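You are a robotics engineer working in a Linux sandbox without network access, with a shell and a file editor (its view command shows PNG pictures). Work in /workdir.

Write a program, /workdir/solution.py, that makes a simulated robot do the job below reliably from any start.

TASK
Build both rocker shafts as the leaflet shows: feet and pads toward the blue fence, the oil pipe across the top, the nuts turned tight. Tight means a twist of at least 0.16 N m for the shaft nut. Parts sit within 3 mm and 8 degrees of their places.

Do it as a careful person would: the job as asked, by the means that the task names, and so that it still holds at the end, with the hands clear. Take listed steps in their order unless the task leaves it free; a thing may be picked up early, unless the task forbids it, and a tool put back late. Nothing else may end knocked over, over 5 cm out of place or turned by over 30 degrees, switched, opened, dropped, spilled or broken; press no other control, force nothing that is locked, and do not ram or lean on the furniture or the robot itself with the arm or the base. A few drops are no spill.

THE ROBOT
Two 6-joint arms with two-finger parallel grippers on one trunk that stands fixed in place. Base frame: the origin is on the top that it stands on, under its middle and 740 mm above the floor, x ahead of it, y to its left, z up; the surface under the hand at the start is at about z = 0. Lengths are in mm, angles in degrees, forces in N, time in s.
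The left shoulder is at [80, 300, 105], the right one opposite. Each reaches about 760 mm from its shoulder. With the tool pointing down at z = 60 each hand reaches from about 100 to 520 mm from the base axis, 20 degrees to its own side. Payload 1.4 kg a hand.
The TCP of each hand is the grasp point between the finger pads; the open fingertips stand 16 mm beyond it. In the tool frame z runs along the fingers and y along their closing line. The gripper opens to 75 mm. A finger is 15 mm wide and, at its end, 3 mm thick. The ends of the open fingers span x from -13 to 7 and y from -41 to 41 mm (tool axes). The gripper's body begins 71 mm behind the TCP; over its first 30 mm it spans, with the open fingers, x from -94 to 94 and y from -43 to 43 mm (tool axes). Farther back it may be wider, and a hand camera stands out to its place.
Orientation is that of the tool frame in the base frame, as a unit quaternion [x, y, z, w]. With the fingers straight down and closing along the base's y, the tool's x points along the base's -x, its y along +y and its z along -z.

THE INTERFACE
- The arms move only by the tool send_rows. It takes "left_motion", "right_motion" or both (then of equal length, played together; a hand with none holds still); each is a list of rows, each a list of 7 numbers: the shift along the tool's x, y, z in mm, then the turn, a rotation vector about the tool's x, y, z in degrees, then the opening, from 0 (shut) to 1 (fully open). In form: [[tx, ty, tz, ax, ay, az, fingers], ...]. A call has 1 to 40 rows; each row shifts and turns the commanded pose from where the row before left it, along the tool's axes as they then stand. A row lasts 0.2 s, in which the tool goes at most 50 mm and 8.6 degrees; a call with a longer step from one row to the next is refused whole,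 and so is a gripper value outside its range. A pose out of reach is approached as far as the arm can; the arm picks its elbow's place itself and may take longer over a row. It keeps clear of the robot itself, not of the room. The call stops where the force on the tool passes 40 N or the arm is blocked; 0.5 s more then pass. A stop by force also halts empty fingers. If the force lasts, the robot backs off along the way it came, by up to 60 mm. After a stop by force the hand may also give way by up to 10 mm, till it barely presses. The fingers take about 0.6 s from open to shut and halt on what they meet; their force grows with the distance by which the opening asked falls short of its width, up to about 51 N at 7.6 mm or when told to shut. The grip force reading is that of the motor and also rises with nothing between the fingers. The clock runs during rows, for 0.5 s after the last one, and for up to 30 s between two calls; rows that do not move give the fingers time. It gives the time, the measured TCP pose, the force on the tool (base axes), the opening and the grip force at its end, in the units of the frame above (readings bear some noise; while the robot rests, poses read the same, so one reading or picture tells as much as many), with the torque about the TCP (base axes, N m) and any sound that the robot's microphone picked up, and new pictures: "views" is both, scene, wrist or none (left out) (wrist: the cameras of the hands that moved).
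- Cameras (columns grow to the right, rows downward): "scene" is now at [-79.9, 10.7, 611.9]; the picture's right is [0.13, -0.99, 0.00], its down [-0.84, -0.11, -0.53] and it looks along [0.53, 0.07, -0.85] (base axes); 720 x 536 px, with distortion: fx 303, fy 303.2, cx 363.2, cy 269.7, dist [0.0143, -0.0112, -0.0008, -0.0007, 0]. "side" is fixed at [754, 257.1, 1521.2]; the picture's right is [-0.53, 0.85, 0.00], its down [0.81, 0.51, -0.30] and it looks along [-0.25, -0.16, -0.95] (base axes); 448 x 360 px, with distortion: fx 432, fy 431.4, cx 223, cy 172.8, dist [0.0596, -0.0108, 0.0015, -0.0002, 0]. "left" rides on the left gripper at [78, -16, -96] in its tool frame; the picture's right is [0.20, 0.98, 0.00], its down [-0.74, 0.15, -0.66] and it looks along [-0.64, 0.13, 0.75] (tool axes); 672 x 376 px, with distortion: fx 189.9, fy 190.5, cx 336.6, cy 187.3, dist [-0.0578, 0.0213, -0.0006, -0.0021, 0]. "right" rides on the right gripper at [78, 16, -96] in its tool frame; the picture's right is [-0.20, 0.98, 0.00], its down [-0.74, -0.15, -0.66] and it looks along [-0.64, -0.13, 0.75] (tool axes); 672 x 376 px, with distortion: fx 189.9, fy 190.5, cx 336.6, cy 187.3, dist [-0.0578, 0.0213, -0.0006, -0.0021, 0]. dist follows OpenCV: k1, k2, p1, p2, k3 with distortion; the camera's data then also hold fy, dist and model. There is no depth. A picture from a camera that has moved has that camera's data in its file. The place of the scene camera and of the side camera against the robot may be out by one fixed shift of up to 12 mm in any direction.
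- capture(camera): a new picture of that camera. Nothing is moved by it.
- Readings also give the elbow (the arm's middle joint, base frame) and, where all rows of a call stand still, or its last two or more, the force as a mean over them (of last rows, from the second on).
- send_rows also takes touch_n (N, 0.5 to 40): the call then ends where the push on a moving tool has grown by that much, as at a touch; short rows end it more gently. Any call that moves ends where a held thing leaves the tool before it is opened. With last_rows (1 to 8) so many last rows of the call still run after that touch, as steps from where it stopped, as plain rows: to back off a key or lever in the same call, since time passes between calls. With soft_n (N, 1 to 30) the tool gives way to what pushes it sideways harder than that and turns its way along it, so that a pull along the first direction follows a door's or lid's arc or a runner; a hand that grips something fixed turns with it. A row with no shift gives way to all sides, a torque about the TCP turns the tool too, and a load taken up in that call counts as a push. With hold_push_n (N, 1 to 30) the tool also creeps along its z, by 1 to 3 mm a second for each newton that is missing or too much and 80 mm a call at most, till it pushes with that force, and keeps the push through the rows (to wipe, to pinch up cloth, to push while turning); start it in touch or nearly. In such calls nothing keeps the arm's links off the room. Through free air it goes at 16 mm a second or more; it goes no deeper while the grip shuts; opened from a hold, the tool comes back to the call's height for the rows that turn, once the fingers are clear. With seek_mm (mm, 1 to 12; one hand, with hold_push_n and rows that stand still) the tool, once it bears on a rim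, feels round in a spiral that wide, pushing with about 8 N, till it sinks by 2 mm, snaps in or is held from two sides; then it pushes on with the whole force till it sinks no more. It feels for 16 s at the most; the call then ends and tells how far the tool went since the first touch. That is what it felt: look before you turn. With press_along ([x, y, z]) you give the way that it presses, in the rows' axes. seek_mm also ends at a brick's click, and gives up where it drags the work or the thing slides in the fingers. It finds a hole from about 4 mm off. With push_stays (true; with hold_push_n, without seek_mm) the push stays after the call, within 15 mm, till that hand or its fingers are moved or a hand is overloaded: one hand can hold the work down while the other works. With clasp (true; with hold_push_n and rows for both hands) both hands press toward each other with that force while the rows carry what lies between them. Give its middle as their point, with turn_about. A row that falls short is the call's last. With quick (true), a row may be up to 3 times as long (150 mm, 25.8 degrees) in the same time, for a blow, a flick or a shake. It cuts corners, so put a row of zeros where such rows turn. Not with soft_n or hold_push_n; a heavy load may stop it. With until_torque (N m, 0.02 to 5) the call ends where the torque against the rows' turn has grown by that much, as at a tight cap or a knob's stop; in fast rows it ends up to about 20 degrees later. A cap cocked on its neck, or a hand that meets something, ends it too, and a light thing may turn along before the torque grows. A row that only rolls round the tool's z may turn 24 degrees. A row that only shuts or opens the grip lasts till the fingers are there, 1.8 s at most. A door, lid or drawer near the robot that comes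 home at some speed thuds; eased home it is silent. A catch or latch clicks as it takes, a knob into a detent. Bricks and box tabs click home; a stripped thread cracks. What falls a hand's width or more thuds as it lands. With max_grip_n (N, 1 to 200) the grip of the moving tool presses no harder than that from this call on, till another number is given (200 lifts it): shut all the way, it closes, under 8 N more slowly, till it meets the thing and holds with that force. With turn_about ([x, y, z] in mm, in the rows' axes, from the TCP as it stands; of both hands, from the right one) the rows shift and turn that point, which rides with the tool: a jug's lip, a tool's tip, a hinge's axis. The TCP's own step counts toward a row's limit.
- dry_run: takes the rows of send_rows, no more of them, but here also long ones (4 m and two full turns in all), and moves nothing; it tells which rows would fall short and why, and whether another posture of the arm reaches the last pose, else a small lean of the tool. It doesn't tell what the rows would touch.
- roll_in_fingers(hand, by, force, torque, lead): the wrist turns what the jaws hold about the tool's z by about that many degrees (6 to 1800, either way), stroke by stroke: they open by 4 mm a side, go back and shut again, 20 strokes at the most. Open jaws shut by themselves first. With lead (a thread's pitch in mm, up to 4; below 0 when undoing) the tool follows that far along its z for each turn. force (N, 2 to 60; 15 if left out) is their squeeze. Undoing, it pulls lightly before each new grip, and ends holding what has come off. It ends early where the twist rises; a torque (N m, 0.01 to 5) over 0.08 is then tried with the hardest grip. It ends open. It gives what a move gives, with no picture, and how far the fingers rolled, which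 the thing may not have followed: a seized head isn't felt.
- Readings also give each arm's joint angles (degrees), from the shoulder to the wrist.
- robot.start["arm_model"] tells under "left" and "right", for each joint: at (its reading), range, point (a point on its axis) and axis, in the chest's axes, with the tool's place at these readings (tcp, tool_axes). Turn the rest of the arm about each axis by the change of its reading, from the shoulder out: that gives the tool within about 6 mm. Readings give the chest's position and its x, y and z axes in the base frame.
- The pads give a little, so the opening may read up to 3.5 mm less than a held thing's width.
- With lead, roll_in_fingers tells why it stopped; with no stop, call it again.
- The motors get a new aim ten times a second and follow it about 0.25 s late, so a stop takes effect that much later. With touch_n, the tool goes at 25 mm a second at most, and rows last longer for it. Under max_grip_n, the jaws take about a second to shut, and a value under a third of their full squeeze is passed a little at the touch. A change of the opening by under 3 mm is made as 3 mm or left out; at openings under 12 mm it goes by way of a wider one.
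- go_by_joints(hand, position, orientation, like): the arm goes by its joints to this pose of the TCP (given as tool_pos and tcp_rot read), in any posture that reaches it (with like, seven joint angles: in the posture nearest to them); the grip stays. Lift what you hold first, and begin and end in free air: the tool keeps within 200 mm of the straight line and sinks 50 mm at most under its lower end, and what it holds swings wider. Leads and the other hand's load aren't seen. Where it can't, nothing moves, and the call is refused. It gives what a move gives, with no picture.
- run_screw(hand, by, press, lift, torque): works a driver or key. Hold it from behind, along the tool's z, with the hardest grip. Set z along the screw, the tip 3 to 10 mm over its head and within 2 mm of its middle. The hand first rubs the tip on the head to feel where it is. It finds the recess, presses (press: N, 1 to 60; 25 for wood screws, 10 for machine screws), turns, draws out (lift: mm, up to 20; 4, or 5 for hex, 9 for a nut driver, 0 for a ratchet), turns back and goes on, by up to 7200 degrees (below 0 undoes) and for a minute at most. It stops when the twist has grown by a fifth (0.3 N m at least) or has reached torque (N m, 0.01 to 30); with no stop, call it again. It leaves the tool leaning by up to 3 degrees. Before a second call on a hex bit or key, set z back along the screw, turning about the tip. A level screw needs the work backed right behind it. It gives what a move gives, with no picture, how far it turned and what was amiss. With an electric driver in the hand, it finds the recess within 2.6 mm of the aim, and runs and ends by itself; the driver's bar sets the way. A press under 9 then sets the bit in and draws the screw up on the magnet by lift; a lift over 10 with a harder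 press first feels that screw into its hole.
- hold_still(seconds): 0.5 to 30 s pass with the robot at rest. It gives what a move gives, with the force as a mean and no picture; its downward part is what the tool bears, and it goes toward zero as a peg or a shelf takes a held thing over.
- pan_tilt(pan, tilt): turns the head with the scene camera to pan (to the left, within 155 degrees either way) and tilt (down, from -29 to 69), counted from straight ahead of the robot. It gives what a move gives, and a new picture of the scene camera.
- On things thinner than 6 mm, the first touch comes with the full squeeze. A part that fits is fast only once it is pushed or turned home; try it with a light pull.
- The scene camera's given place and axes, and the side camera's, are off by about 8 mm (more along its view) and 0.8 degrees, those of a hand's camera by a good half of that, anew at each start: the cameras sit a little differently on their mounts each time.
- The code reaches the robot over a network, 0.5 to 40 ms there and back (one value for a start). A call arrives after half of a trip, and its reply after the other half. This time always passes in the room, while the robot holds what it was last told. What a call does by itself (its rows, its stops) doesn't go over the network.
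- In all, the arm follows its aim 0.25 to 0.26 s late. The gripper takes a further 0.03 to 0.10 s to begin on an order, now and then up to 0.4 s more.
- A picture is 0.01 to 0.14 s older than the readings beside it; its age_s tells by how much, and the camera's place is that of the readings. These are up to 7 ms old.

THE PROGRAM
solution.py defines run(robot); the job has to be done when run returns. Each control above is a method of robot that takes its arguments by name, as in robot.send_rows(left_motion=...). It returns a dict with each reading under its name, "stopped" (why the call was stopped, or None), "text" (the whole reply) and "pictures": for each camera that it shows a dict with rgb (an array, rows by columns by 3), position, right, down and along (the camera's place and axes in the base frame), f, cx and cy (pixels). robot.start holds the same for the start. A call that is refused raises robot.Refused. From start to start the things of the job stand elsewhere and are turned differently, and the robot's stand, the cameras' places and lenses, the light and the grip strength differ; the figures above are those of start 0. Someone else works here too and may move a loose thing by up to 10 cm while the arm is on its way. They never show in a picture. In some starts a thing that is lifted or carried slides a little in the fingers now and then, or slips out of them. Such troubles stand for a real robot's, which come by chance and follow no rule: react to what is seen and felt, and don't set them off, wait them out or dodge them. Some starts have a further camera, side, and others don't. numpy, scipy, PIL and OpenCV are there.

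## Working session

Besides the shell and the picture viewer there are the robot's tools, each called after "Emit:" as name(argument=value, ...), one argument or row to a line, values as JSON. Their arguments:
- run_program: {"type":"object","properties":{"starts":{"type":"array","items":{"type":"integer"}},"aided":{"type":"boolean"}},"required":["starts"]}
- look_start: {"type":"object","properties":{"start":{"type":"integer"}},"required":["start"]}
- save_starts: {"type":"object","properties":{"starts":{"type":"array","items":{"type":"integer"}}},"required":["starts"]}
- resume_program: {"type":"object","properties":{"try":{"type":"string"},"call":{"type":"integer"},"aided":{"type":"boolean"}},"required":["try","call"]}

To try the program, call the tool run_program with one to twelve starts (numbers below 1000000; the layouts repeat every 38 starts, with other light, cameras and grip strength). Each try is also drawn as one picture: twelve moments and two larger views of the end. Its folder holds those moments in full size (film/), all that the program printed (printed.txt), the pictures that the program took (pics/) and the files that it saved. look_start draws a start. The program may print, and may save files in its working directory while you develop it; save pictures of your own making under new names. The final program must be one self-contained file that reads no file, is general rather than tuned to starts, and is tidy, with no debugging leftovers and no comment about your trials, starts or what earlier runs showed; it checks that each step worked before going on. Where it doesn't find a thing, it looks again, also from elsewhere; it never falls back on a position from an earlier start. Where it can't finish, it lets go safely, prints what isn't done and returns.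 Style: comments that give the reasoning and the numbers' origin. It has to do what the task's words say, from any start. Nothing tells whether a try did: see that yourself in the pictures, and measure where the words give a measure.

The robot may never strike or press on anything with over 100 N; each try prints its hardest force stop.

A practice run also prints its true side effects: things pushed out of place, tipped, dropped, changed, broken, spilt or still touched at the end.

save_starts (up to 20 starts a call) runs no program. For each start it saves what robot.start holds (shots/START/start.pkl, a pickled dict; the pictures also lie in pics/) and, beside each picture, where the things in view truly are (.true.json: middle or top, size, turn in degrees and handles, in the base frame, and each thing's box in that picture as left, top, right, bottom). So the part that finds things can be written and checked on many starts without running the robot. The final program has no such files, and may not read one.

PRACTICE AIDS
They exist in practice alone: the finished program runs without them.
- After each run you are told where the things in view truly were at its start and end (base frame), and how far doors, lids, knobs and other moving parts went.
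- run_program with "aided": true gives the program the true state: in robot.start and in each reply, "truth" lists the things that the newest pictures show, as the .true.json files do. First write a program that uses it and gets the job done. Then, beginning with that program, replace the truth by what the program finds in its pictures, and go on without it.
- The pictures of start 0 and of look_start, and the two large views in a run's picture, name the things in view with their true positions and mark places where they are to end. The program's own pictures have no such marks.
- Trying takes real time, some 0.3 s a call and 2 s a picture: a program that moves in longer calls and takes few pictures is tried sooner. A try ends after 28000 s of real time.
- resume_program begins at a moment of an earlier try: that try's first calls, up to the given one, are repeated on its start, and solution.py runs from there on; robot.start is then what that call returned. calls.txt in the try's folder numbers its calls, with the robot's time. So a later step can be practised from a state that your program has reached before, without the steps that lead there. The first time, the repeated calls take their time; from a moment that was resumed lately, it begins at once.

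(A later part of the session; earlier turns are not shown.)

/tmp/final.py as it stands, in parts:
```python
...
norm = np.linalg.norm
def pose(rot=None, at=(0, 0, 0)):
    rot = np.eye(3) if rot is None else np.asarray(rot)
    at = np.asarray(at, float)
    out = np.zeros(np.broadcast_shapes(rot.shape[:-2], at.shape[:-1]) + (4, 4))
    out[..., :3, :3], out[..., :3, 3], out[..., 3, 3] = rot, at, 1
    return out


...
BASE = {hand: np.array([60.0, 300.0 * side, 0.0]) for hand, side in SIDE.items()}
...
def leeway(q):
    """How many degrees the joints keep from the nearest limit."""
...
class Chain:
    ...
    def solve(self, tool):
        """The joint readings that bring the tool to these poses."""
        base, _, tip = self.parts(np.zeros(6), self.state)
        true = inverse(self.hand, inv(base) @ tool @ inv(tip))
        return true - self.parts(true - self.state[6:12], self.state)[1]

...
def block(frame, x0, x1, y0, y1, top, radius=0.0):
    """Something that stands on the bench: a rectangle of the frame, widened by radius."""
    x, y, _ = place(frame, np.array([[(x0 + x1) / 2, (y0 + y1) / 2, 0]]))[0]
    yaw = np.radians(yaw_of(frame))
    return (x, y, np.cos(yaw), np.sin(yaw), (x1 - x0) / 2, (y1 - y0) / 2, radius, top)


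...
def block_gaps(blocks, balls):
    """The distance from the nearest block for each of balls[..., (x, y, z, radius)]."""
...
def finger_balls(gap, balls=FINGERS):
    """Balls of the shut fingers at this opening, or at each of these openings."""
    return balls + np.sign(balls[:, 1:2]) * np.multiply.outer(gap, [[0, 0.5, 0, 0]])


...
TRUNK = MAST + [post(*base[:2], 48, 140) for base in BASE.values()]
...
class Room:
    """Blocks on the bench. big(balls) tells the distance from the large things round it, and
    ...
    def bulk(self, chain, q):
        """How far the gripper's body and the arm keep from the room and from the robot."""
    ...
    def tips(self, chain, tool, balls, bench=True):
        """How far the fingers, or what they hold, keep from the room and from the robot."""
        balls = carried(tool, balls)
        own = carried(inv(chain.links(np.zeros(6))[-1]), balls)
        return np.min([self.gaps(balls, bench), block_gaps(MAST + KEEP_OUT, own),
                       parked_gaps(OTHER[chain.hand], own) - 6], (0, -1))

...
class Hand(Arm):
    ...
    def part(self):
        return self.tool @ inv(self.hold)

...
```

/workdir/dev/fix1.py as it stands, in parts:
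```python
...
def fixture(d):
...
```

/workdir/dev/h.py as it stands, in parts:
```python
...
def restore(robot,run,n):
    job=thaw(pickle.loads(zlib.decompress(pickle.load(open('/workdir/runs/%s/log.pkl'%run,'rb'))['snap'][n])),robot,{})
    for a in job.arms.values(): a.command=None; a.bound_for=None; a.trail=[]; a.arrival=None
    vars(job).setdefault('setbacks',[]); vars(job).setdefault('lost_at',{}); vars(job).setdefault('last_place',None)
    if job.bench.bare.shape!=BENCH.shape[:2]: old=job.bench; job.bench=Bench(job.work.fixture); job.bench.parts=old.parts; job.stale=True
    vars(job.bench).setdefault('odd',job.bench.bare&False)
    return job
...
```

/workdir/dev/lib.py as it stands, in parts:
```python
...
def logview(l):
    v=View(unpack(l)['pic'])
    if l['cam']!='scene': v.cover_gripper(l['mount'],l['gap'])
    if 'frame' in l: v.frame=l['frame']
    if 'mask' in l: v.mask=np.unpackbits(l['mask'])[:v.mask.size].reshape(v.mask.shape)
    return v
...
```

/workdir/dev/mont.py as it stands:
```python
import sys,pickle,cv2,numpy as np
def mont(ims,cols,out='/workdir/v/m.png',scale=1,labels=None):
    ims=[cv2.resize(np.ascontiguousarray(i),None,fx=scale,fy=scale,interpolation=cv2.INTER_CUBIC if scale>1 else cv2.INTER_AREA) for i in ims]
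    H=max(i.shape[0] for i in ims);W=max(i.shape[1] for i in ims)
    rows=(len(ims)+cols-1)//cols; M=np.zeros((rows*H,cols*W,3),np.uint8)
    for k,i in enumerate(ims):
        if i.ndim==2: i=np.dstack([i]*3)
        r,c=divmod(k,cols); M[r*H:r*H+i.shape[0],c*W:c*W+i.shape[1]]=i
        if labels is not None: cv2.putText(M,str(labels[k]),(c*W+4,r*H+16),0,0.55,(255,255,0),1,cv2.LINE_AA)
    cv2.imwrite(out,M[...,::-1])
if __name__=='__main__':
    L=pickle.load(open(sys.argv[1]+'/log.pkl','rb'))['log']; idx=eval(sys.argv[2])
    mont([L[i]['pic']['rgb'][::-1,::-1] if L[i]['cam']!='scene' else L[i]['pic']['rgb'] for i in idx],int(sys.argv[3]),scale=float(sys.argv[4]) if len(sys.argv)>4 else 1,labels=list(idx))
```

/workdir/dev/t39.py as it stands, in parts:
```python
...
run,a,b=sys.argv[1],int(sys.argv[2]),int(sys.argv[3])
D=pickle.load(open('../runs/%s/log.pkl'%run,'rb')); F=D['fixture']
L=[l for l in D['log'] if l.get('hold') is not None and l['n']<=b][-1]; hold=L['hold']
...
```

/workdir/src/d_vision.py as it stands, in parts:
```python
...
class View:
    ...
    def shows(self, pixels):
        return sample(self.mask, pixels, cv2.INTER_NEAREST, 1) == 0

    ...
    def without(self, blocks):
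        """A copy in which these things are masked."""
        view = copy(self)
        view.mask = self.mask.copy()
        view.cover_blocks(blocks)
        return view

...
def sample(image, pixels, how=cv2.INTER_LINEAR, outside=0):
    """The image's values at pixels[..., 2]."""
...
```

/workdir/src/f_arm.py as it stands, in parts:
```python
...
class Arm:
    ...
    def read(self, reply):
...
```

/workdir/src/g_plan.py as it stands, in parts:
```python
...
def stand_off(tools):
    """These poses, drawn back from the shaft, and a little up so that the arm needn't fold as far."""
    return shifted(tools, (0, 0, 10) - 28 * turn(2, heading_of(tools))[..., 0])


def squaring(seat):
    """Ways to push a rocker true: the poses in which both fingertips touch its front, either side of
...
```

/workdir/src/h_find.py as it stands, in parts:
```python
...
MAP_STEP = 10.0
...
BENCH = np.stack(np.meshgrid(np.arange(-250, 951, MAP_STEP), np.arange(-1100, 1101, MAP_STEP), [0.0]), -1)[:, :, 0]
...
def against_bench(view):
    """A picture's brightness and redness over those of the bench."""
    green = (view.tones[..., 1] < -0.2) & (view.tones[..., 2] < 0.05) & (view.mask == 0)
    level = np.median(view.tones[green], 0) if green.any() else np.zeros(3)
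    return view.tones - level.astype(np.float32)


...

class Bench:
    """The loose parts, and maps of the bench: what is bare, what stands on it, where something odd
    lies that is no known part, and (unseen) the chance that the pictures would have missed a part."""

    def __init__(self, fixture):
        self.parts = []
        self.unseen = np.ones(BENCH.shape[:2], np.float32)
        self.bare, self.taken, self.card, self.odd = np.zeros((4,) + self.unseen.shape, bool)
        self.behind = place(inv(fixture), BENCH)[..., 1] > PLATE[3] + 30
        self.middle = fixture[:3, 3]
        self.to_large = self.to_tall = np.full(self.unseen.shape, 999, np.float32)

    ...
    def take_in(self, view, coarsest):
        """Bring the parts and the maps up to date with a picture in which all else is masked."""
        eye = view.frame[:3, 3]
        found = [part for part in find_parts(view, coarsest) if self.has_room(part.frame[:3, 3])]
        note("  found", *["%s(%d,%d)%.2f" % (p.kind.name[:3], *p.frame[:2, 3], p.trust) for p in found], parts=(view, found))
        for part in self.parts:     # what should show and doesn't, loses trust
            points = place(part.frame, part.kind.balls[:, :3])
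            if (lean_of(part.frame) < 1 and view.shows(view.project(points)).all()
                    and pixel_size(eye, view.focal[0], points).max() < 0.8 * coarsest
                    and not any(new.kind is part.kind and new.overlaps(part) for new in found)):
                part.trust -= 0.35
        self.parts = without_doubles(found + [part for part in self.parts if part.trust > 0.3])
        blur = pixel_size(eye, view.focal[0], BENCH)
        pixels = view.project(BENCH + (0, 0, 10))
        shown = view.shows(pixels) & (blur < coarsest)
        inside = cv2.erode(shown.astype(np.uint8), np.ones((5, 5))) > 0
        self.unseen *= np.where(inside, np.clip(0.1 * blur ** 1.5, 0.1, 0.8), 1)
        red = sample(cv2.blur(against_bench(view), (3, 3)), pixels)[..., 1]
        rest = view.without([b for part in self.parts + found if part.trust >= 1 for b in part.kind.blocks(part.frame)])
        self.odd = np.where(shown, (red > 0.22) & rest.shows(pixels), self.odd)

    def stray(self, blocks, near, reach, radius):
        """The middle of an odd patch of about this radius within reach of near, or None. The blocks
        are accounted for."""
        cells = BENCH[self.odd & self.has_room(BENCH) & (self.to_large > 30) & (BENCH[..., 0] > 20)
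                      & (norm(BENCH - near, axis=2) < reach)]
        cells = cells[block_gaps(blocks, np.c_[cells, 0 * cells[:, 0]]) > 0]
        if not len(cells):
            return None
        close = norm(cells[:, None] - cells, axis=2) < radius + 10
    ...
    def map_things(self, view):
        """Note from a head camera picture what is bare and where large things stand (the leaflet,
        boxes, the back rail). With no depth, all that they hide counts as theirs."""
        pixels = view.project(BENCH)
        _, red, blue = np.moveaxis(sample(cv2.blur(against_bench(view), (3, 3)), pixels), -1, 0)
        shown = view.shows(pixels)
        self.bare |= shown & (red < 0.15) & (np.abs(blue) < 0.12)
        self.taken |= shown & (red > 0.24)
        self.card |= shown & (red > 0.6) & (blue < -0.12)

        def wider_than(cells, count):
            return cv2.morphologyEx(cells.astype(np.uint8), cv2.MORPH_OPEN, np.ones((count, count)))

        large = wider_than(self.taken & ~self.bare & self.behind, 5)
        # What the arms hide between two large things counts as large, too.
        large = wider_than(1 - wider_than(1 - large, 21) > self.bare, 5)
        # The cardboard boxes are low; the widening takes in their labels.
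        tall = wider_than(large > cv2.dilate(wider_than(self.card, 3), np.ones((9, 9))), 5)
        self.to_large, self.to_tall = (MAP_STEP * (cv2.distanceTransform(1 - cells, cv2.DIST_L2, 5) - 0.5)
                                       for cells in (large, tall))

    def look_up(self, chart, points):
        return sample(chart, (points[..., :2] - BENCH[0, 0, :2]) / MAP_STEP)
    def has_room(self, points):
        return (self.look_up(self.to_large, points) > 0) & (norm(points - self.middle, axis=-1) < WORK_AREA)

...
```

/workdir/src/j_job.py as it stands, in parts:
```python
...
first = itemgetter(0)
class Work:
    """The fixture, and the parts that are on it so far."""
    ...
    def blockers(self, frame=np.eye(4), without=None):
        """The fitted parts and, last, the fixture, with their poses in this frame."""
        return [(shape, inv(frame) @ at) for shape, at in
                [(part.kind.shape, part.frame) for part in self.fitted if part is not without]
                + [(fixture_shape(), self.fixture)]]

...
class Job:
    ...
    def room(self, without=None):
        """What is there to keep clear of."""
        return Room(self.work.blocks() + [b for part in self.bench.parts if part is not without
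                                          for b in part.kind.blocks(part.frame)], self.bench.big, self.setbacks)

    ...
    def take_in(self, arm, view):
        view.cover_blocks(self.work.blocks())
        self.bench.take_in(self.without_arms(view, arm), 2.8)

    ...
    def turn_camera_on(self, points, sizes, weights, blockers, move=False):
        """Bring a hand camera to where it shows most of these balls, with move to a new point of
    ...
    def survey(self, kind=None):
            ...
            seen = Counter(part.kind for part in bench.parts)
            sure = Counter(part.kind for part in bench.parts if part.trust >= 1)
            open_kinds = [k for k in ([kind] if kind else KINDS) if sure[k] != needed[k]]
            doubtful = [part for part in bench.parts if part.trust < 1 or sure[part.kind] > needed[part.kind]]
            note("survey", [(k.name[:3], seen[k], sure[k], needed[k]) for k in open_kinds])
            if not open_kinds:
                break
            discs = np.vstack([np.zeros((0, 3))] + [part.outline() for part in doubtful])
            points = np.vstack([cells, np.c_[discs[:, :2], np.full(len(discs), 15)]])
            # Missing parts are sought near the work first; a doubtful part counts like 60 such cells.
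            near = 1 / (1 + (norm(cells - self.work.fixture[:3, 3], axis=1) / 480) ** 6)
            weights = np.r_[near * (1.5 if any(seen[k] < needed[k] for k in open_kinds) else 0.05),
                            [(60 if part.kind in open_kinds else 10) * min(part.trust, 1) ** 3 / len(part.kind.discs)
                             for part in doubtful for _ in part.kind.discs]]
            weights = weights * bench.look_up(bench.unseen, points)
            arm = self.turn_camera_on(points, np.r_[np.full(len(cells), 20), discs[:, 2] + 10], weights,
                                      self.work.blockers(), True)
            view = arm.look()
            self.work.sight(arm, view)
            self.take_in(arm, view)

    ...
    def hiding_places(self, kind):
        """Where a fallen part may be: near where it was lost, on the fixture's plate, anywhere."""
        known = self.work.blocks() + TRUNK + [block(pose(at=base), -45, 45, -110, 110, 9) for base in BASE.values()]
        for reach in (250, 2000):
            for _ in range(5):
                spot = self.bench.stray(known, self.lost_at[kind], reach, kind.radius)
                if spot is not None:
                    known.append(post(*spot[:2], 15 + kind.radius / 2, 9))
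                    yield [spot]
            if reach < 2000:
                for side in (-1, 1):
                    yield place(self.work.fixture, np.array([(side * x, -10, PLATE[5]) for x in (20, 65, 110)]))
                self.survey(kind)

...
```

View /workdir/v/m.png

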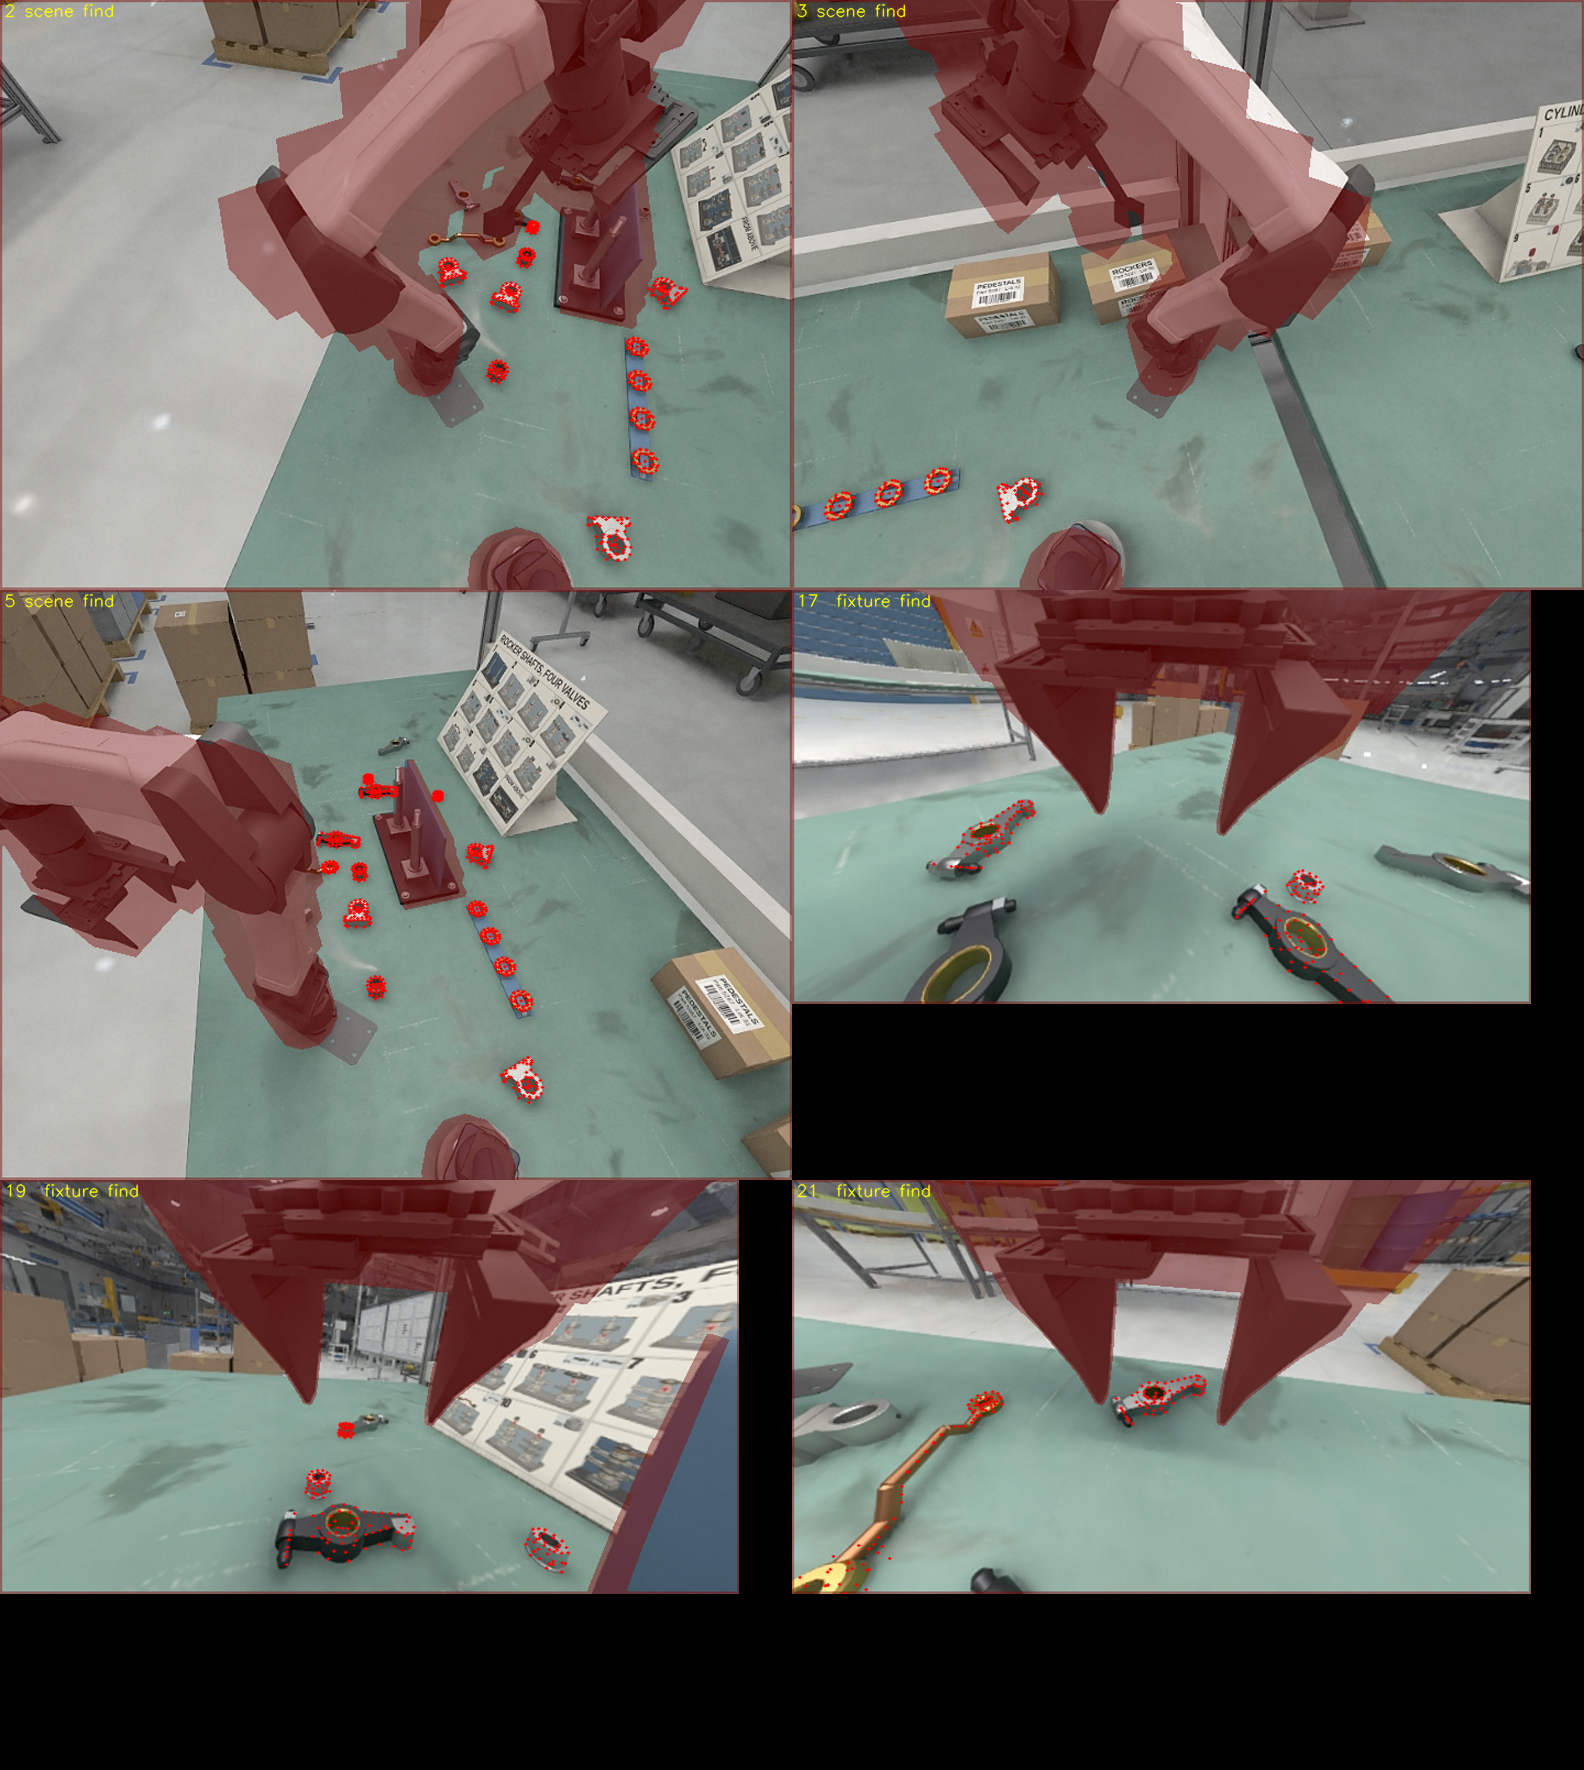

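```bash
cd /workdir/dev; export OMP_NUM_THREADS=1; cat lib.py; ./px <<'EOF'
sub('src/h_find.py','''class Bench:
    """The loose parts, and maps of the bench: what is bare, what stands on it, where something odd
    lies that is no known part, and (unseen) the chance that the pictures would have missed a part."""
''','''def wider_than(cells, count):
    return cv2.morphologyEx(cells.astype(np.uint8), cv2.MORPH_OPEN, np.ones((count, count))) > 0


def widened(cells, count):
    return cv2.dilate(cells.astype(np.uint8), np.ones((count, count))) > 0


class Bench:
    """The loose parts, and maps of the bench: what is bare, what stands on it, where something odd
    lies that is no known part, and (unseen) the chance that the pictures would have missed a part."""
''')
sub('src/h_find.py','''        red = sample(cv2.blur(against_bench(view), (3, 3)), pixels)[..., 1]
        rest = view.without([b for part in self.parts + found if part.trust >= 1 for b in part.kind.blocks(part.frame)])
        self.odd = np.where(shown, (red > 0.22) & rest.shows(pixels), self.odd)

    def stray(self, blocks, near, reach, radius):
        """The middle of an odd patch of about this radius within reach of near, or None. The blocks
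        are accounted for."""
        cells = BENCH[self.odd & self.has_room(BENCH) & (self.to_large > 30) & (BENCH[..., 0] > 20)
                      & (norm(BENCH - near, axis=2) < reach)]
        cells = cells[block_gaps(blocks, np.c_[cells, 0 * cells[:, 0]]) > 0]
        if not len(cells):
''','''        # The floor round the bench isn't green either, but it is far wider than any part.
        seen, alien = view.shows(pixels), sample(cv2.blur(against_bench(view), (3, 3)), pixels)[..., 1] > 0.22
        floor = widened(seen & alien & wider_than(alien | ~seen, 9), 5)
        self.unseen[floor & ~self.bare] *= 0.3
        # That something lies there shows from farther than what it is.
        rest = view.without([b for part in self.parts + found if part.trust >= 1 for b in part.kind.blocks(part.frame)])
        self.odd = np.where(seen & (blur < 1.6 * coarsest), alien & ~floor & rest.shows(pixels), self.odd)

    def odd_cells(self, blocks):
        """The odd places that aren't accounted for by these blocks, the arms' base plates or a known part."""
        cells = BENCH[self.odd & self.has_room(BENCH) & (self.to_large > 30) & (BENCH[..., 0] > 20)]
        blocks = (blocks + TRUNK + [block(pose(at=base), -45, 45, -110, 110, 9) for base in BASE.values()]
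                  + [b for part in self.parts if part.trust >= 1 for b in part.kind.blocks(part.frame)])
        return cells[block_gaps(blocks, np.c_[cells, np.full(len(cells), 10)]) > 0]

    def stray(self, blocks, near, reach, radius):
        """The middle of such a patch of about this radius within reach of near, or None."""
        cells = self.odd_cells(blocks)
        cells = cells[norm(cells - near, axis=1) < reach]
        if not len(cells):
''')
sub('src/h_find.py','''
        def wider_than(cells, count):
            return cv2.morphologyEx(cells.astype(np.uint8), cv2.MORPH_OPEN, np.ones((count, count)))

        large = wider_than(self.taken & ~self.bare & self.behind, 5)
        # What the arms hide between two large things counts as large, too.
        large = wider_than(1 - wider_than(1 - large, 21) > self.bare, 5)
        # The cardboard boxes are low; the widening takes in their labels.
        tall = wider_than(large > cv2.dilate(wider_than(self.card, 3), np.ones((9, 9))), 5)
        self.to_large, self.to_tall = (MAP_STEP * (cv2.distanceTransform(1 - cells, cv2.DIST_L2, 5) - 0.5)
                                       for cells in (large, tall))
''','''        large = wider_than(self.taken & ~self.bare & self.behind, 5)
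        # What the arms hide between two large things counts as large, too.
        large = wider_than(~wider_than(~large, 21) & ~self.bare, 5)
        # The cardboard boxes are low; the widening takes in their labels.
        tall = wider_than(large & ~widened(wider_than(self.card, 3), 9), 5)
        self.to_large, self.to_tall = (MAP_STEP * (cv2.distanceTransform(np.uint8(~cells), cv2.DIST_L2, 5) - 0.5)
                                       for cells in (large, tall))
''')
sub('src/j_job.py','''        known = self.work.blocks() + TRUNK + [block(pose(at=base), -45, 45, -110, 110, 9) for base in BASE.values()]
''','''        known = self.work.blocks()
''')
EOF
cat > t43.py <<'EOF'
from lib import *
exec(compile(open('h.py').read(),'h.py','exec'))
ims=[];lab=[]
for r in sys.argv[1:]:
    L=pickle.load(open('../runs/%s/log.pkl'%r,'rb')); w=Work(L['fixture']); b=Bench(w.fixture)
    logs=[l for l in L['log'][:20] if 'mask' in l]
    heads=[logview(l) for l in logs if l['cam']=='scene']; heads=heads[2:7]+heads[:2]
    for v in heads: b.map_things(v)
    for v in heads: b.take_in(v,4.0)
    for l in logs:
        if l['cam']!='scene' and l['n']<40: b.take_in(logview(l),2.8)
    im=np.repeat((255*(1-0.7*b.unseen))[...,None],3,2).astype(np.uint8)
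    im[b.to_large<0]=(120,120,255); im[~b.has_room(BENCH)]//=2
    oc=b.odd_cells(w.blocks()); ij=((oc[:,:2]-BENCH[0,0,:2])/MAP_STEP).round().astype(int); im[ij[:,1],ij[:,0]]=(255,0,0)
    for p in b.parts:
        i=((p.frame[:2,3]-BENCH[0,0,:2])/MAP_STEP).round().astype(int); im[i[1],i[0]]=(0,200,0) if p.trust>=1 else (0,200,255)
    im=im.transpose(1,0,2)[::-1,::-1]
    ims.append(cv2.resize(np.ascontiguousarray(im),None,fx=3,fy=3,interpolation=cv2.INTER_NEAREST)); lab.append(r+' %d'%len(oc))
mont(ims,2,labels=lab)
EOF
time python t43.py 036_start201 036_start189 036_start191 036_start219 036_start209 035_start178 036_start213 035_start185
```

```text
import glob,pickle,json,sys,time
for _f in sorted(glob.glob('/workdir/src/[a-y]_*.py')): exec(compile(open(_f).read(),_f,'exec'))
sys.path.insert(0,'/workdir/dev')
from mont import mont
from edge import draw
np.set_printoptions(suppress=True,linewidth=170,precision=2)
def start(s): return pickle.load(open(f'/workdir/shots/{s}/start.pkl','rb'))
ALLT=pickle.load(open('/workdir/dev/allt.pkl','rb'))
class FakeRobot:
    Refused=Exception
    def __init__(s,start): s.start=start
def put(arm,pic,lag=None):
    """set an offline arm to the posture at which the picture was taken"""
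    v=View(pic); m=inverse(arm.hand,v.frame@inv(nominal_mount(arm.hand))); arm.chain.moved(norm((m-arm.motors)*JOINT_TRAVEL)); arm.motors=m
    arm.play=BACKLASH*np.clip((lag-m)/0.5,-1,1) if lag is not None else 0*m; arm.q=m-arm.play
    v.cover_gripper(arm.mount,arm.gap); v.frame=arm.tool@arm.mount; return v

def unpack(l):
    if 'jpg' in l['pic'] and 'rgb' not in l['pic']: l['pic']['rgb']=cv2.imdecode(l['pic']['jpg'],1)
    return l
def logview(l):
    v=View(unpack(l)['pic'])
    if l['cam']!='scene': v.cover_gripper(l['mount'],l['gap'])
    if 'frame' in l: v.frame=l['frame']
    if 'mask' in l: v.mask=np.unpackbits(l['mask'])[:v.mask.size].reshape(v.mask.shape)
    return v
def note(*a,**k): pass
real	2m56.482s
user	2m52.619s
sys	0m3.855s
```

View /workdir/v/m.png

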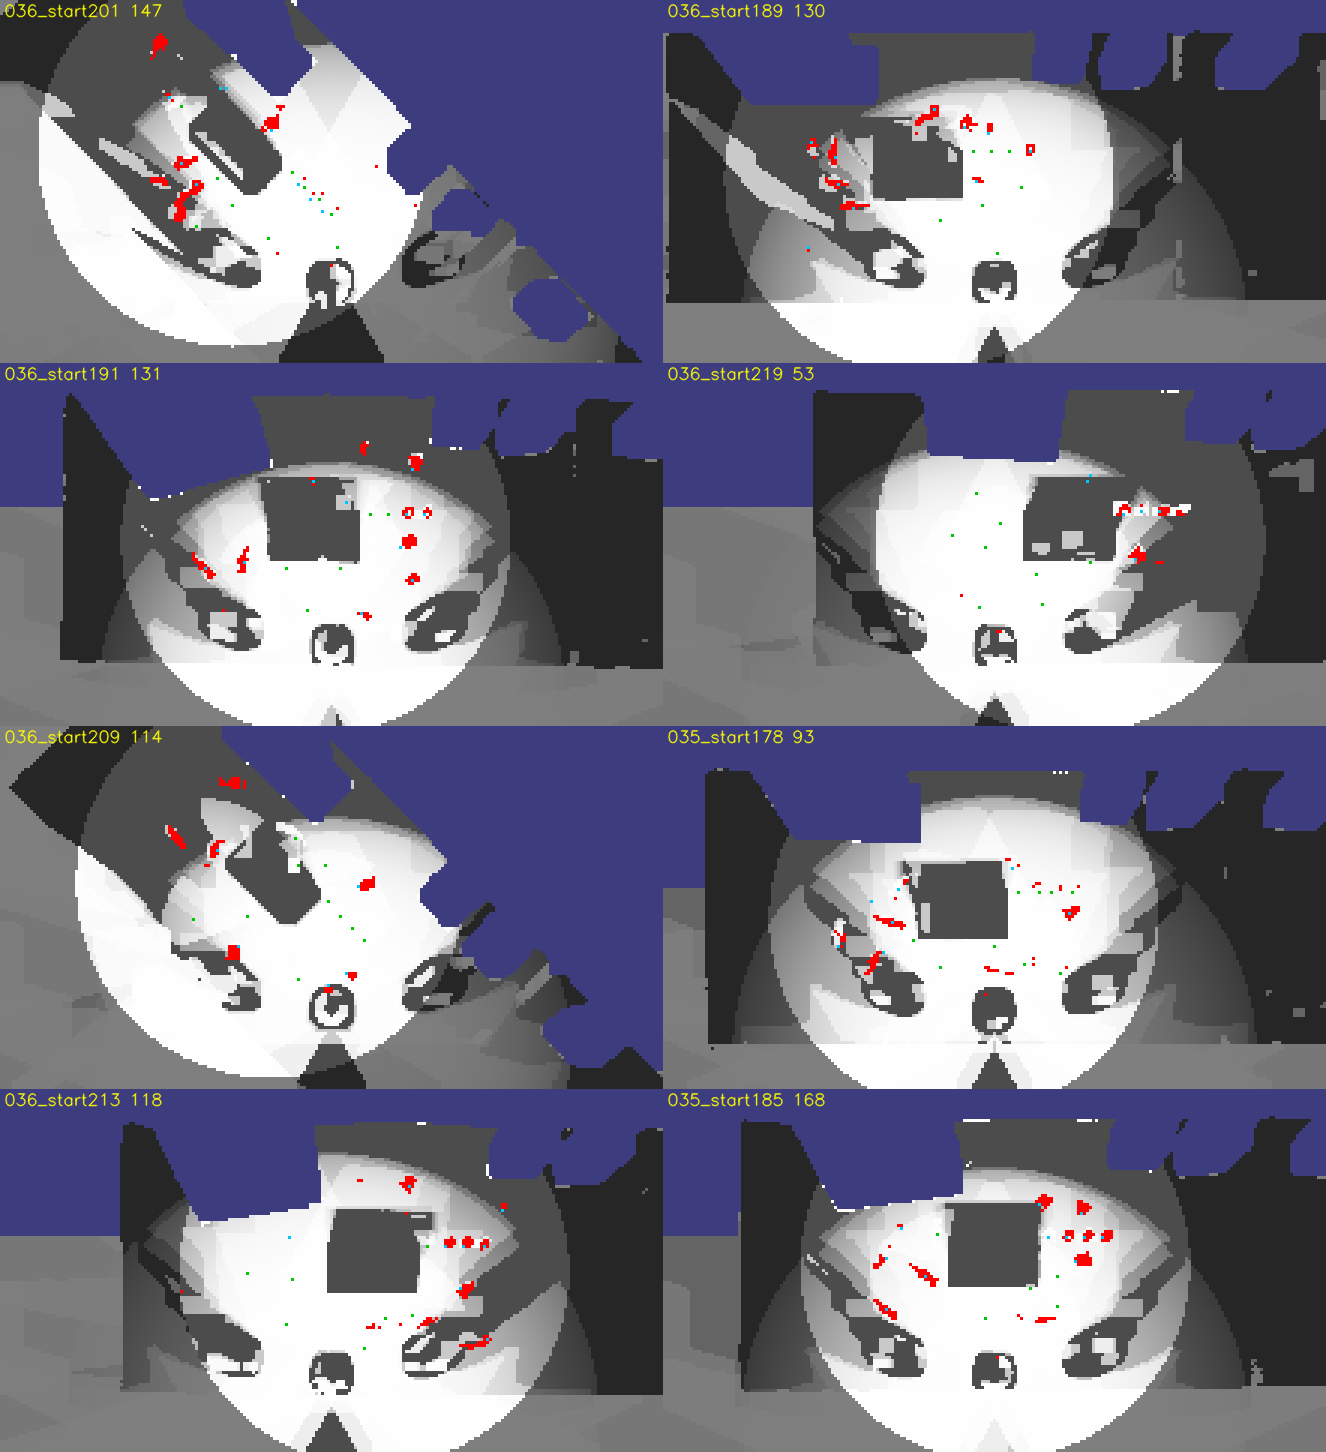

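```bash
cd /workdir/dev; ./px <<'EOF'
sub('src/h_find.py','''        # The floor round the bench isn't green either, but it is far wider than any part.
        seen, alien = view.shows(pixels), sample(cv2.blur(against_bench(view), (3, 3)), pixels)[..., 1] > 0.22
        floor = widened(seen & alien & wider_than(alien | ~seen, 9), 5)
        self.unseen[floor & ~self.bare] *= 0.3
        # That something lies there shows from farther than what it is.
        rest = view.without([b for part in self.parts + found if part.trust >= 1 for b in part.kind.blocks(part.frame)])
        self.odd = np.where(seen & (blur < 1.6 * coarsest), alien & ~floor & rest.shows(pixels), self.odd)
''','''        seen = view.shows(pixels)
        alien = seen & (sample(cv2.blur(against_bench(view), (3, 3)), pixels)[..., 1] > 0.22)
        # The floor round the bench isn't green either, but it is far wider than any part.
        self.unseen[wider_than(alien, 9) & ~self.bare] *= 0.3
        alien &= ~widened(alien & wider_than(alien | ~seen, 9), 5)
        # That something lies there shows from farther than what it is.
        rest = view.without([b for part in self.parts + found if part.trust >= 1 for b in part.kind.blocks(part.frame)])
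        self.odd = np.where(seen & (blur < 1.6 * coarsest), alien & rest.shows(pixels), self.odd)
''')
sub('src/j_job.py','''            points = np.vstack([cells, np.c_[discs[:, :2], np.full(len(discs), 15)]])
            # Missing parts are sought near the work first; a doubtful part counts like 60 such cells.
            near = 1 / (1 + (norm(cells - self.work.fixture[:3, 3], axis=1) / 480) ** 6)
            weights = np.r_[near * (1.5 if any(seen[k] < needed[k] for k in open_kinds) else 0.05),
''','''            odd = bench.odd_cells(self.work.blocks()) + (0, 0, 10)
            points = np.vstack([cells, odd, np.c_[discs[:, :2], np.full(len(discs), 15)]])
            # Missing parts are sought near the work first. A doubtful part counts like 60 such cells,
            # and so does an odd patch of a rocker's size.
            near = 1 / (1 + (norm(cells - self.work.fixture[:3, 3], axis=1) / 480) ** 6)
            missing = any(seen[k] < needed[k] for k in open_kinds)
            weights = np.r_[near * (1.5 if missing else 0.05), np.full(len(odd), 4 if missing else 1),
''')
sub('src/j_job.py','''            arm = self.turn_camera_on(points, np.r_[np.full(len(cells), 20), discs[:, 2] + 10], weights,
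                                      self.work.blockers(), True)''','''            sizes = np.r_[np.full(len(cells), 20), np.full(len(odd), 30), discs[:, 2] + 10]
            arm = self.turn_camera_on(points, sizes, weights, self.work.blockers(), True)''')
EOF
grep -E "examine|TROUBLE|plan |shift|SNAP|chosen|STOP" ../runs/036_start191/notes.txt | cut -c1-200 | tail -n 42
```

```text
 692 p161 plan nut [17, None]
 692 p161   chosen 17.07 left [493.5 -45.1] pitch 25 heading -0.00 to [364. 117.] -30.58 drop 0.00
 838 p173 STOP stopped in row 4 (left hand): the torque grew by the amount asked; the commanded pose is now the measured one
 850 p174 SNAP 850 16 clock [1816.6]
 850 p174 plan nut [None]
 850 p174   shift 4.00 right [133.  351.4] lean 0.00 DRAG [-0.8  0.2 -0.6] [ -1.4 -10.4  30.5] [ 35.9 -93.3  -0. ]
 855 p174 TROUBLE the right arm touched something
 878 p181 examine nut [110. 385.   0.] 29.50 at [134.3 348.2   0. ] lean 0.00 yaw -144.02 [8.4 0.  0. ]
 878 p181 plan nut [None]
 878 p181   shift 4.00 right [134.3 348.2] lean 0.00 DRAG [-0.7  0.5 -0.6] [ 2.3 10.7 30.5] [ 35.3 -93.5  -0. ]
 902 p185 examine nut [164.4 274.4   0. ] 8.00
 902 p185 plan nut [None]
 908 p187 examine nut [133.4 363.4   0. ] 40.67 at [132. 361.   0.] lean 0.00 yaw 99.54 [8.1 0.  0. ]
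 908 p187 plan nut [None]
 908 p187 TROUBLE no nut can be reached
 930 p194 examine nut [ 60. 425.   0.] 8.00
 935 p196 examine nut [353.5  72.1  11.7] 8.27 at [329.4 165.5  24.4] lean 97.38 yaw 91.38 [5.9 0.  0. ]
 935 p196 plan nut [None]
 935 p196   shift 11.16 right [329.4 165.5] lean 97.38 tool [ 0.8  0.1 -0.6] at [  2.1 -17.   13.3] skew [0.  9.3 4.2] gap 58.00 to [260.5 -46.4   2.3] lean 3.55
 946 p198 TROUBLE the fingers missed the nut
 969 p205 examine nut [353.5  72.1  11.7] 10.87 at [315.8 178.3  23.6] lean 96.66 yaw -91.01 [4.6 0.  0. ]
 969 p205 plan nut [None]
 969 p205   shift 0.46 left [315.8 178.3] lean 96.66 tool [ 0.4 -0.6 -0.7] at [-13.3 -16.5   7.3] skew [-4.3 -7.4 -9.2] gap 39.00 to [385.3 303.1   4.8] lean 35.32
 977 p207 TROUBLE the fingers missed the nut
1000 p214 examine nut [353.5  72.1  11.7] 8.00
1004 p216 examine nut [353.1  32.1  11.7] 8.00
1006 p217 plan nut [None]
1006 p217 TROUBLE no nut can be reached
1028 p224 examine nut [ 60. 425.   0.] 8.00
1028 p224 plan nut [None]
1028 p224 TROUBLE no nut can be reached
1050 p231 examine nut [ 60. 425.   0.] 8.00
1050 p231 plan nut [None]
1054 p233 examine nut [132.  360.2   0. ] 40.13 at [132.1 361.7   0. ] lean 0.00 yaw -81.44 [8. 0. 0.]
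1054 p233 plan nut [None]
1054 p233   shift 4.00 right [132.1 361.7] lean 0.00 DRAG [-0.7  0.4 -0.6] [11.1  3.1 29.7] [ 36.1 -93.3  -0. ]
1071 p237 examine nut [162.7 287.4   0. ] 38.94 at [170.  274.5   0. ] lean 0.00 yaw -143.02 [7.8 0.  0. ]
1071 p237 plan nut [20]
1071 p237   chosen 19.72 right [170.  274.5] pitch 40 heading -0.00 to [362.7 -13. ] 29.42 drop 0.00
1103 p244 STOP stopped in row 4 (right hand): the torque grew by the amount asked; the commanded pose is now the measured one
1208 p249 STOP stopped in row 6 (right hand): the torque grew by the amount asked; the commanded pose is now the measured one
1221 p250 SNAP 1221 17 clock [2859.4]
```

```bash
cd /workdir/dev; for s in 204 219; do grep -E -B4 -A3 "TROUBLE" ../runs/036_start$s/notes.txt | grep -vE "lookout| found" | cut -c1-190 | head -40; echo; done
```

```text
 228 p62    down 82.10 [-0.2 -0.8 84.1 -0.  -0.1  0.3] [ 3.4 -2.1  0.2]
 234 p63    fixture [ 0.2 -0.3  0.7 -0.1 -0.1  0. ] 0.64 136
 234 p63    seated inlet rocker 66.00 [ 0.1 -0.2  0.4 -5.5] 0.66 62 colour 0.13
 234 p63  TROUBLE the fingers can't get at the shaft
 237 p63  TROUBLE the fingers can't get at the shaft
 240 p63  TROUBLE the fingers can't get at the shaft
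 243 p63  TROUBLE the fingers can't get at the shaft
 246 p63  SNAP 246 5 clock [525.8]
 246 p63  plan exhaust rocker [18, 23]
 246 p63    chosen 23.07 left [227.2 523.4] pitch 20 heading 12.50 to [353.  191.4] -90.02 drop 48.10
 249 p64    see exhaust rocker [ 0.2  0.3  0.  -0.   0.   0.  -2.  21.4  4.3] 0.03 colour 0.13
 249 p64  TROUBLE the exhaust rocker isn't where it was
--
 351 p89  plan inlet rocker [None]
 351 p89    shift 10.22 left [180.6 372.7] lean 0.00 tool [ 0.7  0.1 -0.8] at [ 6.3  1.9 17.9] skew [2.7 1.  1.2] gap 70.00 to [315.  -12.7   0. ] lean 0.00
 354 p90    see inlet rocker [-1.5 -0.1  0.8  0.  -0.2 -0.  -0.5  0.3  0.2] 0.79 colour 0.00
 360 p91    see inlet rocker [ 1.7  0.3 -0.5 -0.   0.2 -0.   1.4 -0.7 -0.1] 0.76 colour False
 360 p91  TROUBLE the fingers met something beside the inlet rocker
--
 638 p157   entry [ -1.7  -6.8 172.3  -3.5   0.5   1.1] [0.3 3.1 7.5]
 640 p158   load [ 0.1 -0.  -0.2  0.1  0.2 -0.1] 0.58 15.42 slid [-0.2  0.   0.1  0.1  0.2 -0. ] 0.60 17.05
 640 p158   fixture [-0.   0.5  0.4  0.1  0.   0.1] 0.65 116
 642 p158   entry [ -0.3  -6.2 171.1  -3.2   0.7   0.5] [1.8 2.3 6.3]
 643 p158 TROUBLE the pipe doesn't go on
 649 p158   set down [-0.6 -0.9  2.4 -0.3 -0.1 -0.1]
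--
 719 p175 SNAP 719 15 clock [1583.8]
 721 p176   fixture [-1.1  0.3 -0.4  0.1 -0.  -0.2] 0.71 108
 721 p176   seated inlet rocker 66.00 [-0.7 -0.3  1.  -4.2] 0.65 64 colour 0.45
 721 p176 TROUBLE the fingers can't get at the shaft
 724 p176 TROUBLE the fingers can't get at the shaft
 727 p176 TROUBLE the fingers can't get at the shaft
 730 p176 TROUBLE the fingers can't get at the shaft
 735 p177   fixture [ 0.6 -0.4 -0.8  0.1 -0.1 -0. ] 0.70 106
 735 p177   seated exhaust rocker 66.00 [-0.5  0.3  0.6 -0.3] 0.54 60 colour 0.00
--
1025 p205 SNAP 1025 17 clock [2242.0]
1028 p206   fixture [ 0.1 -0.1 -0.8 -0.  -0.1  0.1] 0.72 69
1028 p206   seated inlet rocker 66.00 [ 0.1  0.4  0.8 -4.9] 0.44 56 colour 0.38
1028 p206 TROUBLE the fingers can't get at the shaft

 550 p139 survey [('ped', 0, 0, 1)]
 552 p140   fixture [-0.5 -0.3 -0.4  0.1 -0.1 -0. ] 0.75 252
 552 p140 TROUBLE no pedestal is in sight
--
 574 p147 plan pedestal [None]
 574 p147   shift 18.85 right [ 501.6 -202.2] lean 0.00 tool [ 0.2  0.1 -1. ] at [-2.1  7.4 21.5] skew [-7.5  0.  -0.7] gap 66.40 to [217.9  60.8   0. ] lean 0.00
 577 p148   see pedestal [ -0.1   0.3   0.1  -0.   -0.   -0.  -29.1 -10.1   3. ] 0.10 colour 0.00
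 577 p148 TROUBLE the pedestal isn't where it was
```

```bash
cd /workdir/dev; export OMP_NUM_THREADS=1; cat > t44.py <<'EOF'
from lib import *
exec(compile(open('h.py').read(),'h.py','exec'))
L=pickle.load(open('../runs/036_start191/log.pkl','rb'))
for c in L['calls']:
    if 851<=c['n']<=855 and 'text' in c['out']: print(c['n'],c['name'],c['out']['text'][:420].replace('\n',' | '), c.get('tool',np.eye(4))[:3,3], c.get('motors'))
j=restore(None,'036_start204',246)
print(j.work.fixture[:2,3],[(p.kind.name,p.frame[:2,3].round()) for p in j.bench.parts])
p=j.work.fitted[-1]; T,S,g=squaring(p.frame); w2=j.room(); chain=j.arms['left'].chain
for nm,at in (('T',T),('S',S),('off',stand_off(S))):
    q=chain.solve(at); print(nm,'lw',leeway(q),'bulk',w2.bulk(chain,q),'free',Room([]).bulk(chain,q),'tips',w2.tips(chain,at,finger_balls(g),bench=False))
print(q)
EOF
python t44.py
```

```text
851 send_rows clock: 1825.6 | left_tool_pos: [26.5, 494.2, 181.8] | left_tcp_rot: [0.765, -0.643, -0.033, -0.026] | left_wrist_force: [0.7, 0.1, 2.2] | left_mean force: [1.4, 0.01, 1.72] | left_wrist_torque: [0.06, 0.04, 0.09] | left_finger_gap: 31.2 | left_grip_force: 0.1 | left_joint angles: [-99.7, -9.7, 0.0, 99.7, 85.1, 90.1, 0.2] | left_elbow: [64.2, 276.0, 364.9] | right_tool_pos: [21.0, -494.2, 188.9] | right_tcp_rot: [0.765, 0.642, -0.047, 0.03 [ 35.8 489.9 177.5] [99.7 -9.7 99.7 85.1 -0.2 -0.2]
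852 go_by_joints clock: 1826.5 | left_tool_pos: [26.5, 494.1, 181.7] | left_tcp_rot: [0.765, -0.643, -0.033, -0.026] | left_wrist_force: [1.7, 0.5, 1.5] | left_wrist_torque: [0.07, 0.05, 0.02] | left_finger_gap: 31.2 | left_grip_force: 0.0 | left_joint angles: [-99.7, -9.7, 0.0, 99.7, 85.1, 90.1, 0.2] | left_elbow: [64.2, 276.0, 364.9] | right_tool_pos: [22.2, -493.6, 187.3] | right_tcp_rot: [0.764, 0.642, -0.044, 0.033] | right_wrist_force: [-1.8, -2.9,  [0. 0. 0.] None
853 send_rows clock: 1835.1 | left_tool_pos: [26.4, 493.6, 181.4] | left_tcp_rot: [0.765, -0.643, -0.031, -0.025] | left_wrist_force: [1.4, -0.3, 1.4] | left_wrist_torque: [0.02, 0.07, 0.07] | left_finger_gap: 31.2 | left_grip_force: 0.0 | left_joint angles: [-99.8, -9.6, 0.0, 99.9, 85.2, 90.1, 0.1] | left_elbow: [64.2, 276.0, 364.9] | right_tool_pos: [228.8, 299.7, 133.6] | right_tcp_rot: [0.665, -0.586, -0.392, -0.248] | right_wrist_force: [-3.3, -6. [0. 0. 0.] None
854 send_rows clock: 1836.8 | left_tool_pos: [26.3, 493.5, 181.3] | left_tcp_rot: [0.765, -0.642, -0.031, -0.026] | left_wrist_force: [1.1, -0.8, 1.5] | left_mean force: [0.71, 0.05, 1.45] | left_wrist_torque: [0.06, 0.04, 0.02] | left_finger_gap: 31.2 | left_grip_force: 0.1 | left_joint angles: [-99.8, -9.6, 0.0, 99.9, 85.2, 90.1, 0.1] | left_elbow: [64.2, 276.0, 364.9] | right_tool_pos: [169.5, 320.2, 79.3] | right_tcp_rot: [0.661, -0.611, -0.394, -0 [0. 0. 0.] None
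855 go_by_joints clock: 1837.6 | left_tool_pos: [26.3, 493.4, 181.2] | left_tcp_rot: [0.765, -0.642, -0.03, -0.025] | left_wrist_force: [2.0, 1.1, 1.1] | left_wrist_torque: [0.03, 0.06, 0.02] | left_finger_gap: 31.2 | left_grip_force: 0.0 | left_joint angles: [-99.8, -9.6, 0.0, 99.9, 85.2, 90.1, 0.1] | left_elbow: [64.2, 276.0, 364.9] | right_tool_pos: [170.5, 319.9, 79.7] | right_tcp_rot: [0.661, -0.611, -0.393, -0.186] | right_wrist_force: [-0.3, 0.0, - [163.8 333.2  83.2] [ 73.   61.   34.6  40.  -29.5  -9.2]
[353.  256.4] [('pipe', array([158., 152.])), ('washer', array([ 447., -110.])), ('exhaust rocker', array([289., 682.])), ('inlet rocker', array([181., 373.])), ('nut', array([275., 221.])), ('sleeve', array([364.,  64.])), ('sleeve', array([248., 127.])), ('pedestal', array([579.,  59.])), ('exhaust rocker', array([227., 523.])), ('washer', array([446.,  80.])), ('nut', array([ 90., 510.])), ('pedestal', array([ 441., -229.]))]
T lw [19.9 17.8 15.5 13.3 11.   8.7  6.3] bulk [-9.7 -6.4 -2.9  3.1  8.1 15.2 23.5] free [49.3 41.8 35.9 32.  30.3 31.  33.7] tips [-0.6 -0.2  0.   0.2 -0.4 -1.1 -1.3]
S lw [17.6 15.4 13.2 10.9  8.6  6.2  3.7] bulk [-7.2 -0.3  3.8 10.3 18.  19.2 22.3] free [38.1 30.3 24.1 20.  18.3 19.2 22.3] tips [7.3 7.4 7.5 7.6 7.7 7.9 8.1]
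off lw [13.3 11.2  9.   6.8  4.4  1.9 -0.8] bulk [14.5  8.2  0.1 -6.1 -9.6 -9.9 -7.3] free [15.5  8.2  0.1 -6.1 -9.6 -9.9 -7.3] tips [24.4 30.  32.7 32.9 32.4 31.7 31.5]
[[  4.7 -28.5 132.   43.5   1.5   5.5]
 [  5.3 -33.6 135.9  39.7   2.2   5.7]
 [  5.8 -38.9 139.9  36.1   3.    5.9]
 [  6.5 -44.3 143.9  32.5   3.9   6.1]
 [  7.4 -49.9 148.   29.1   4.9   6.2]
 [  8.3 -55.7 152.1  25.9   6.1   6.3]
 [  9.5 -61.9 156.2  23.2   7.5   6.3]]
```

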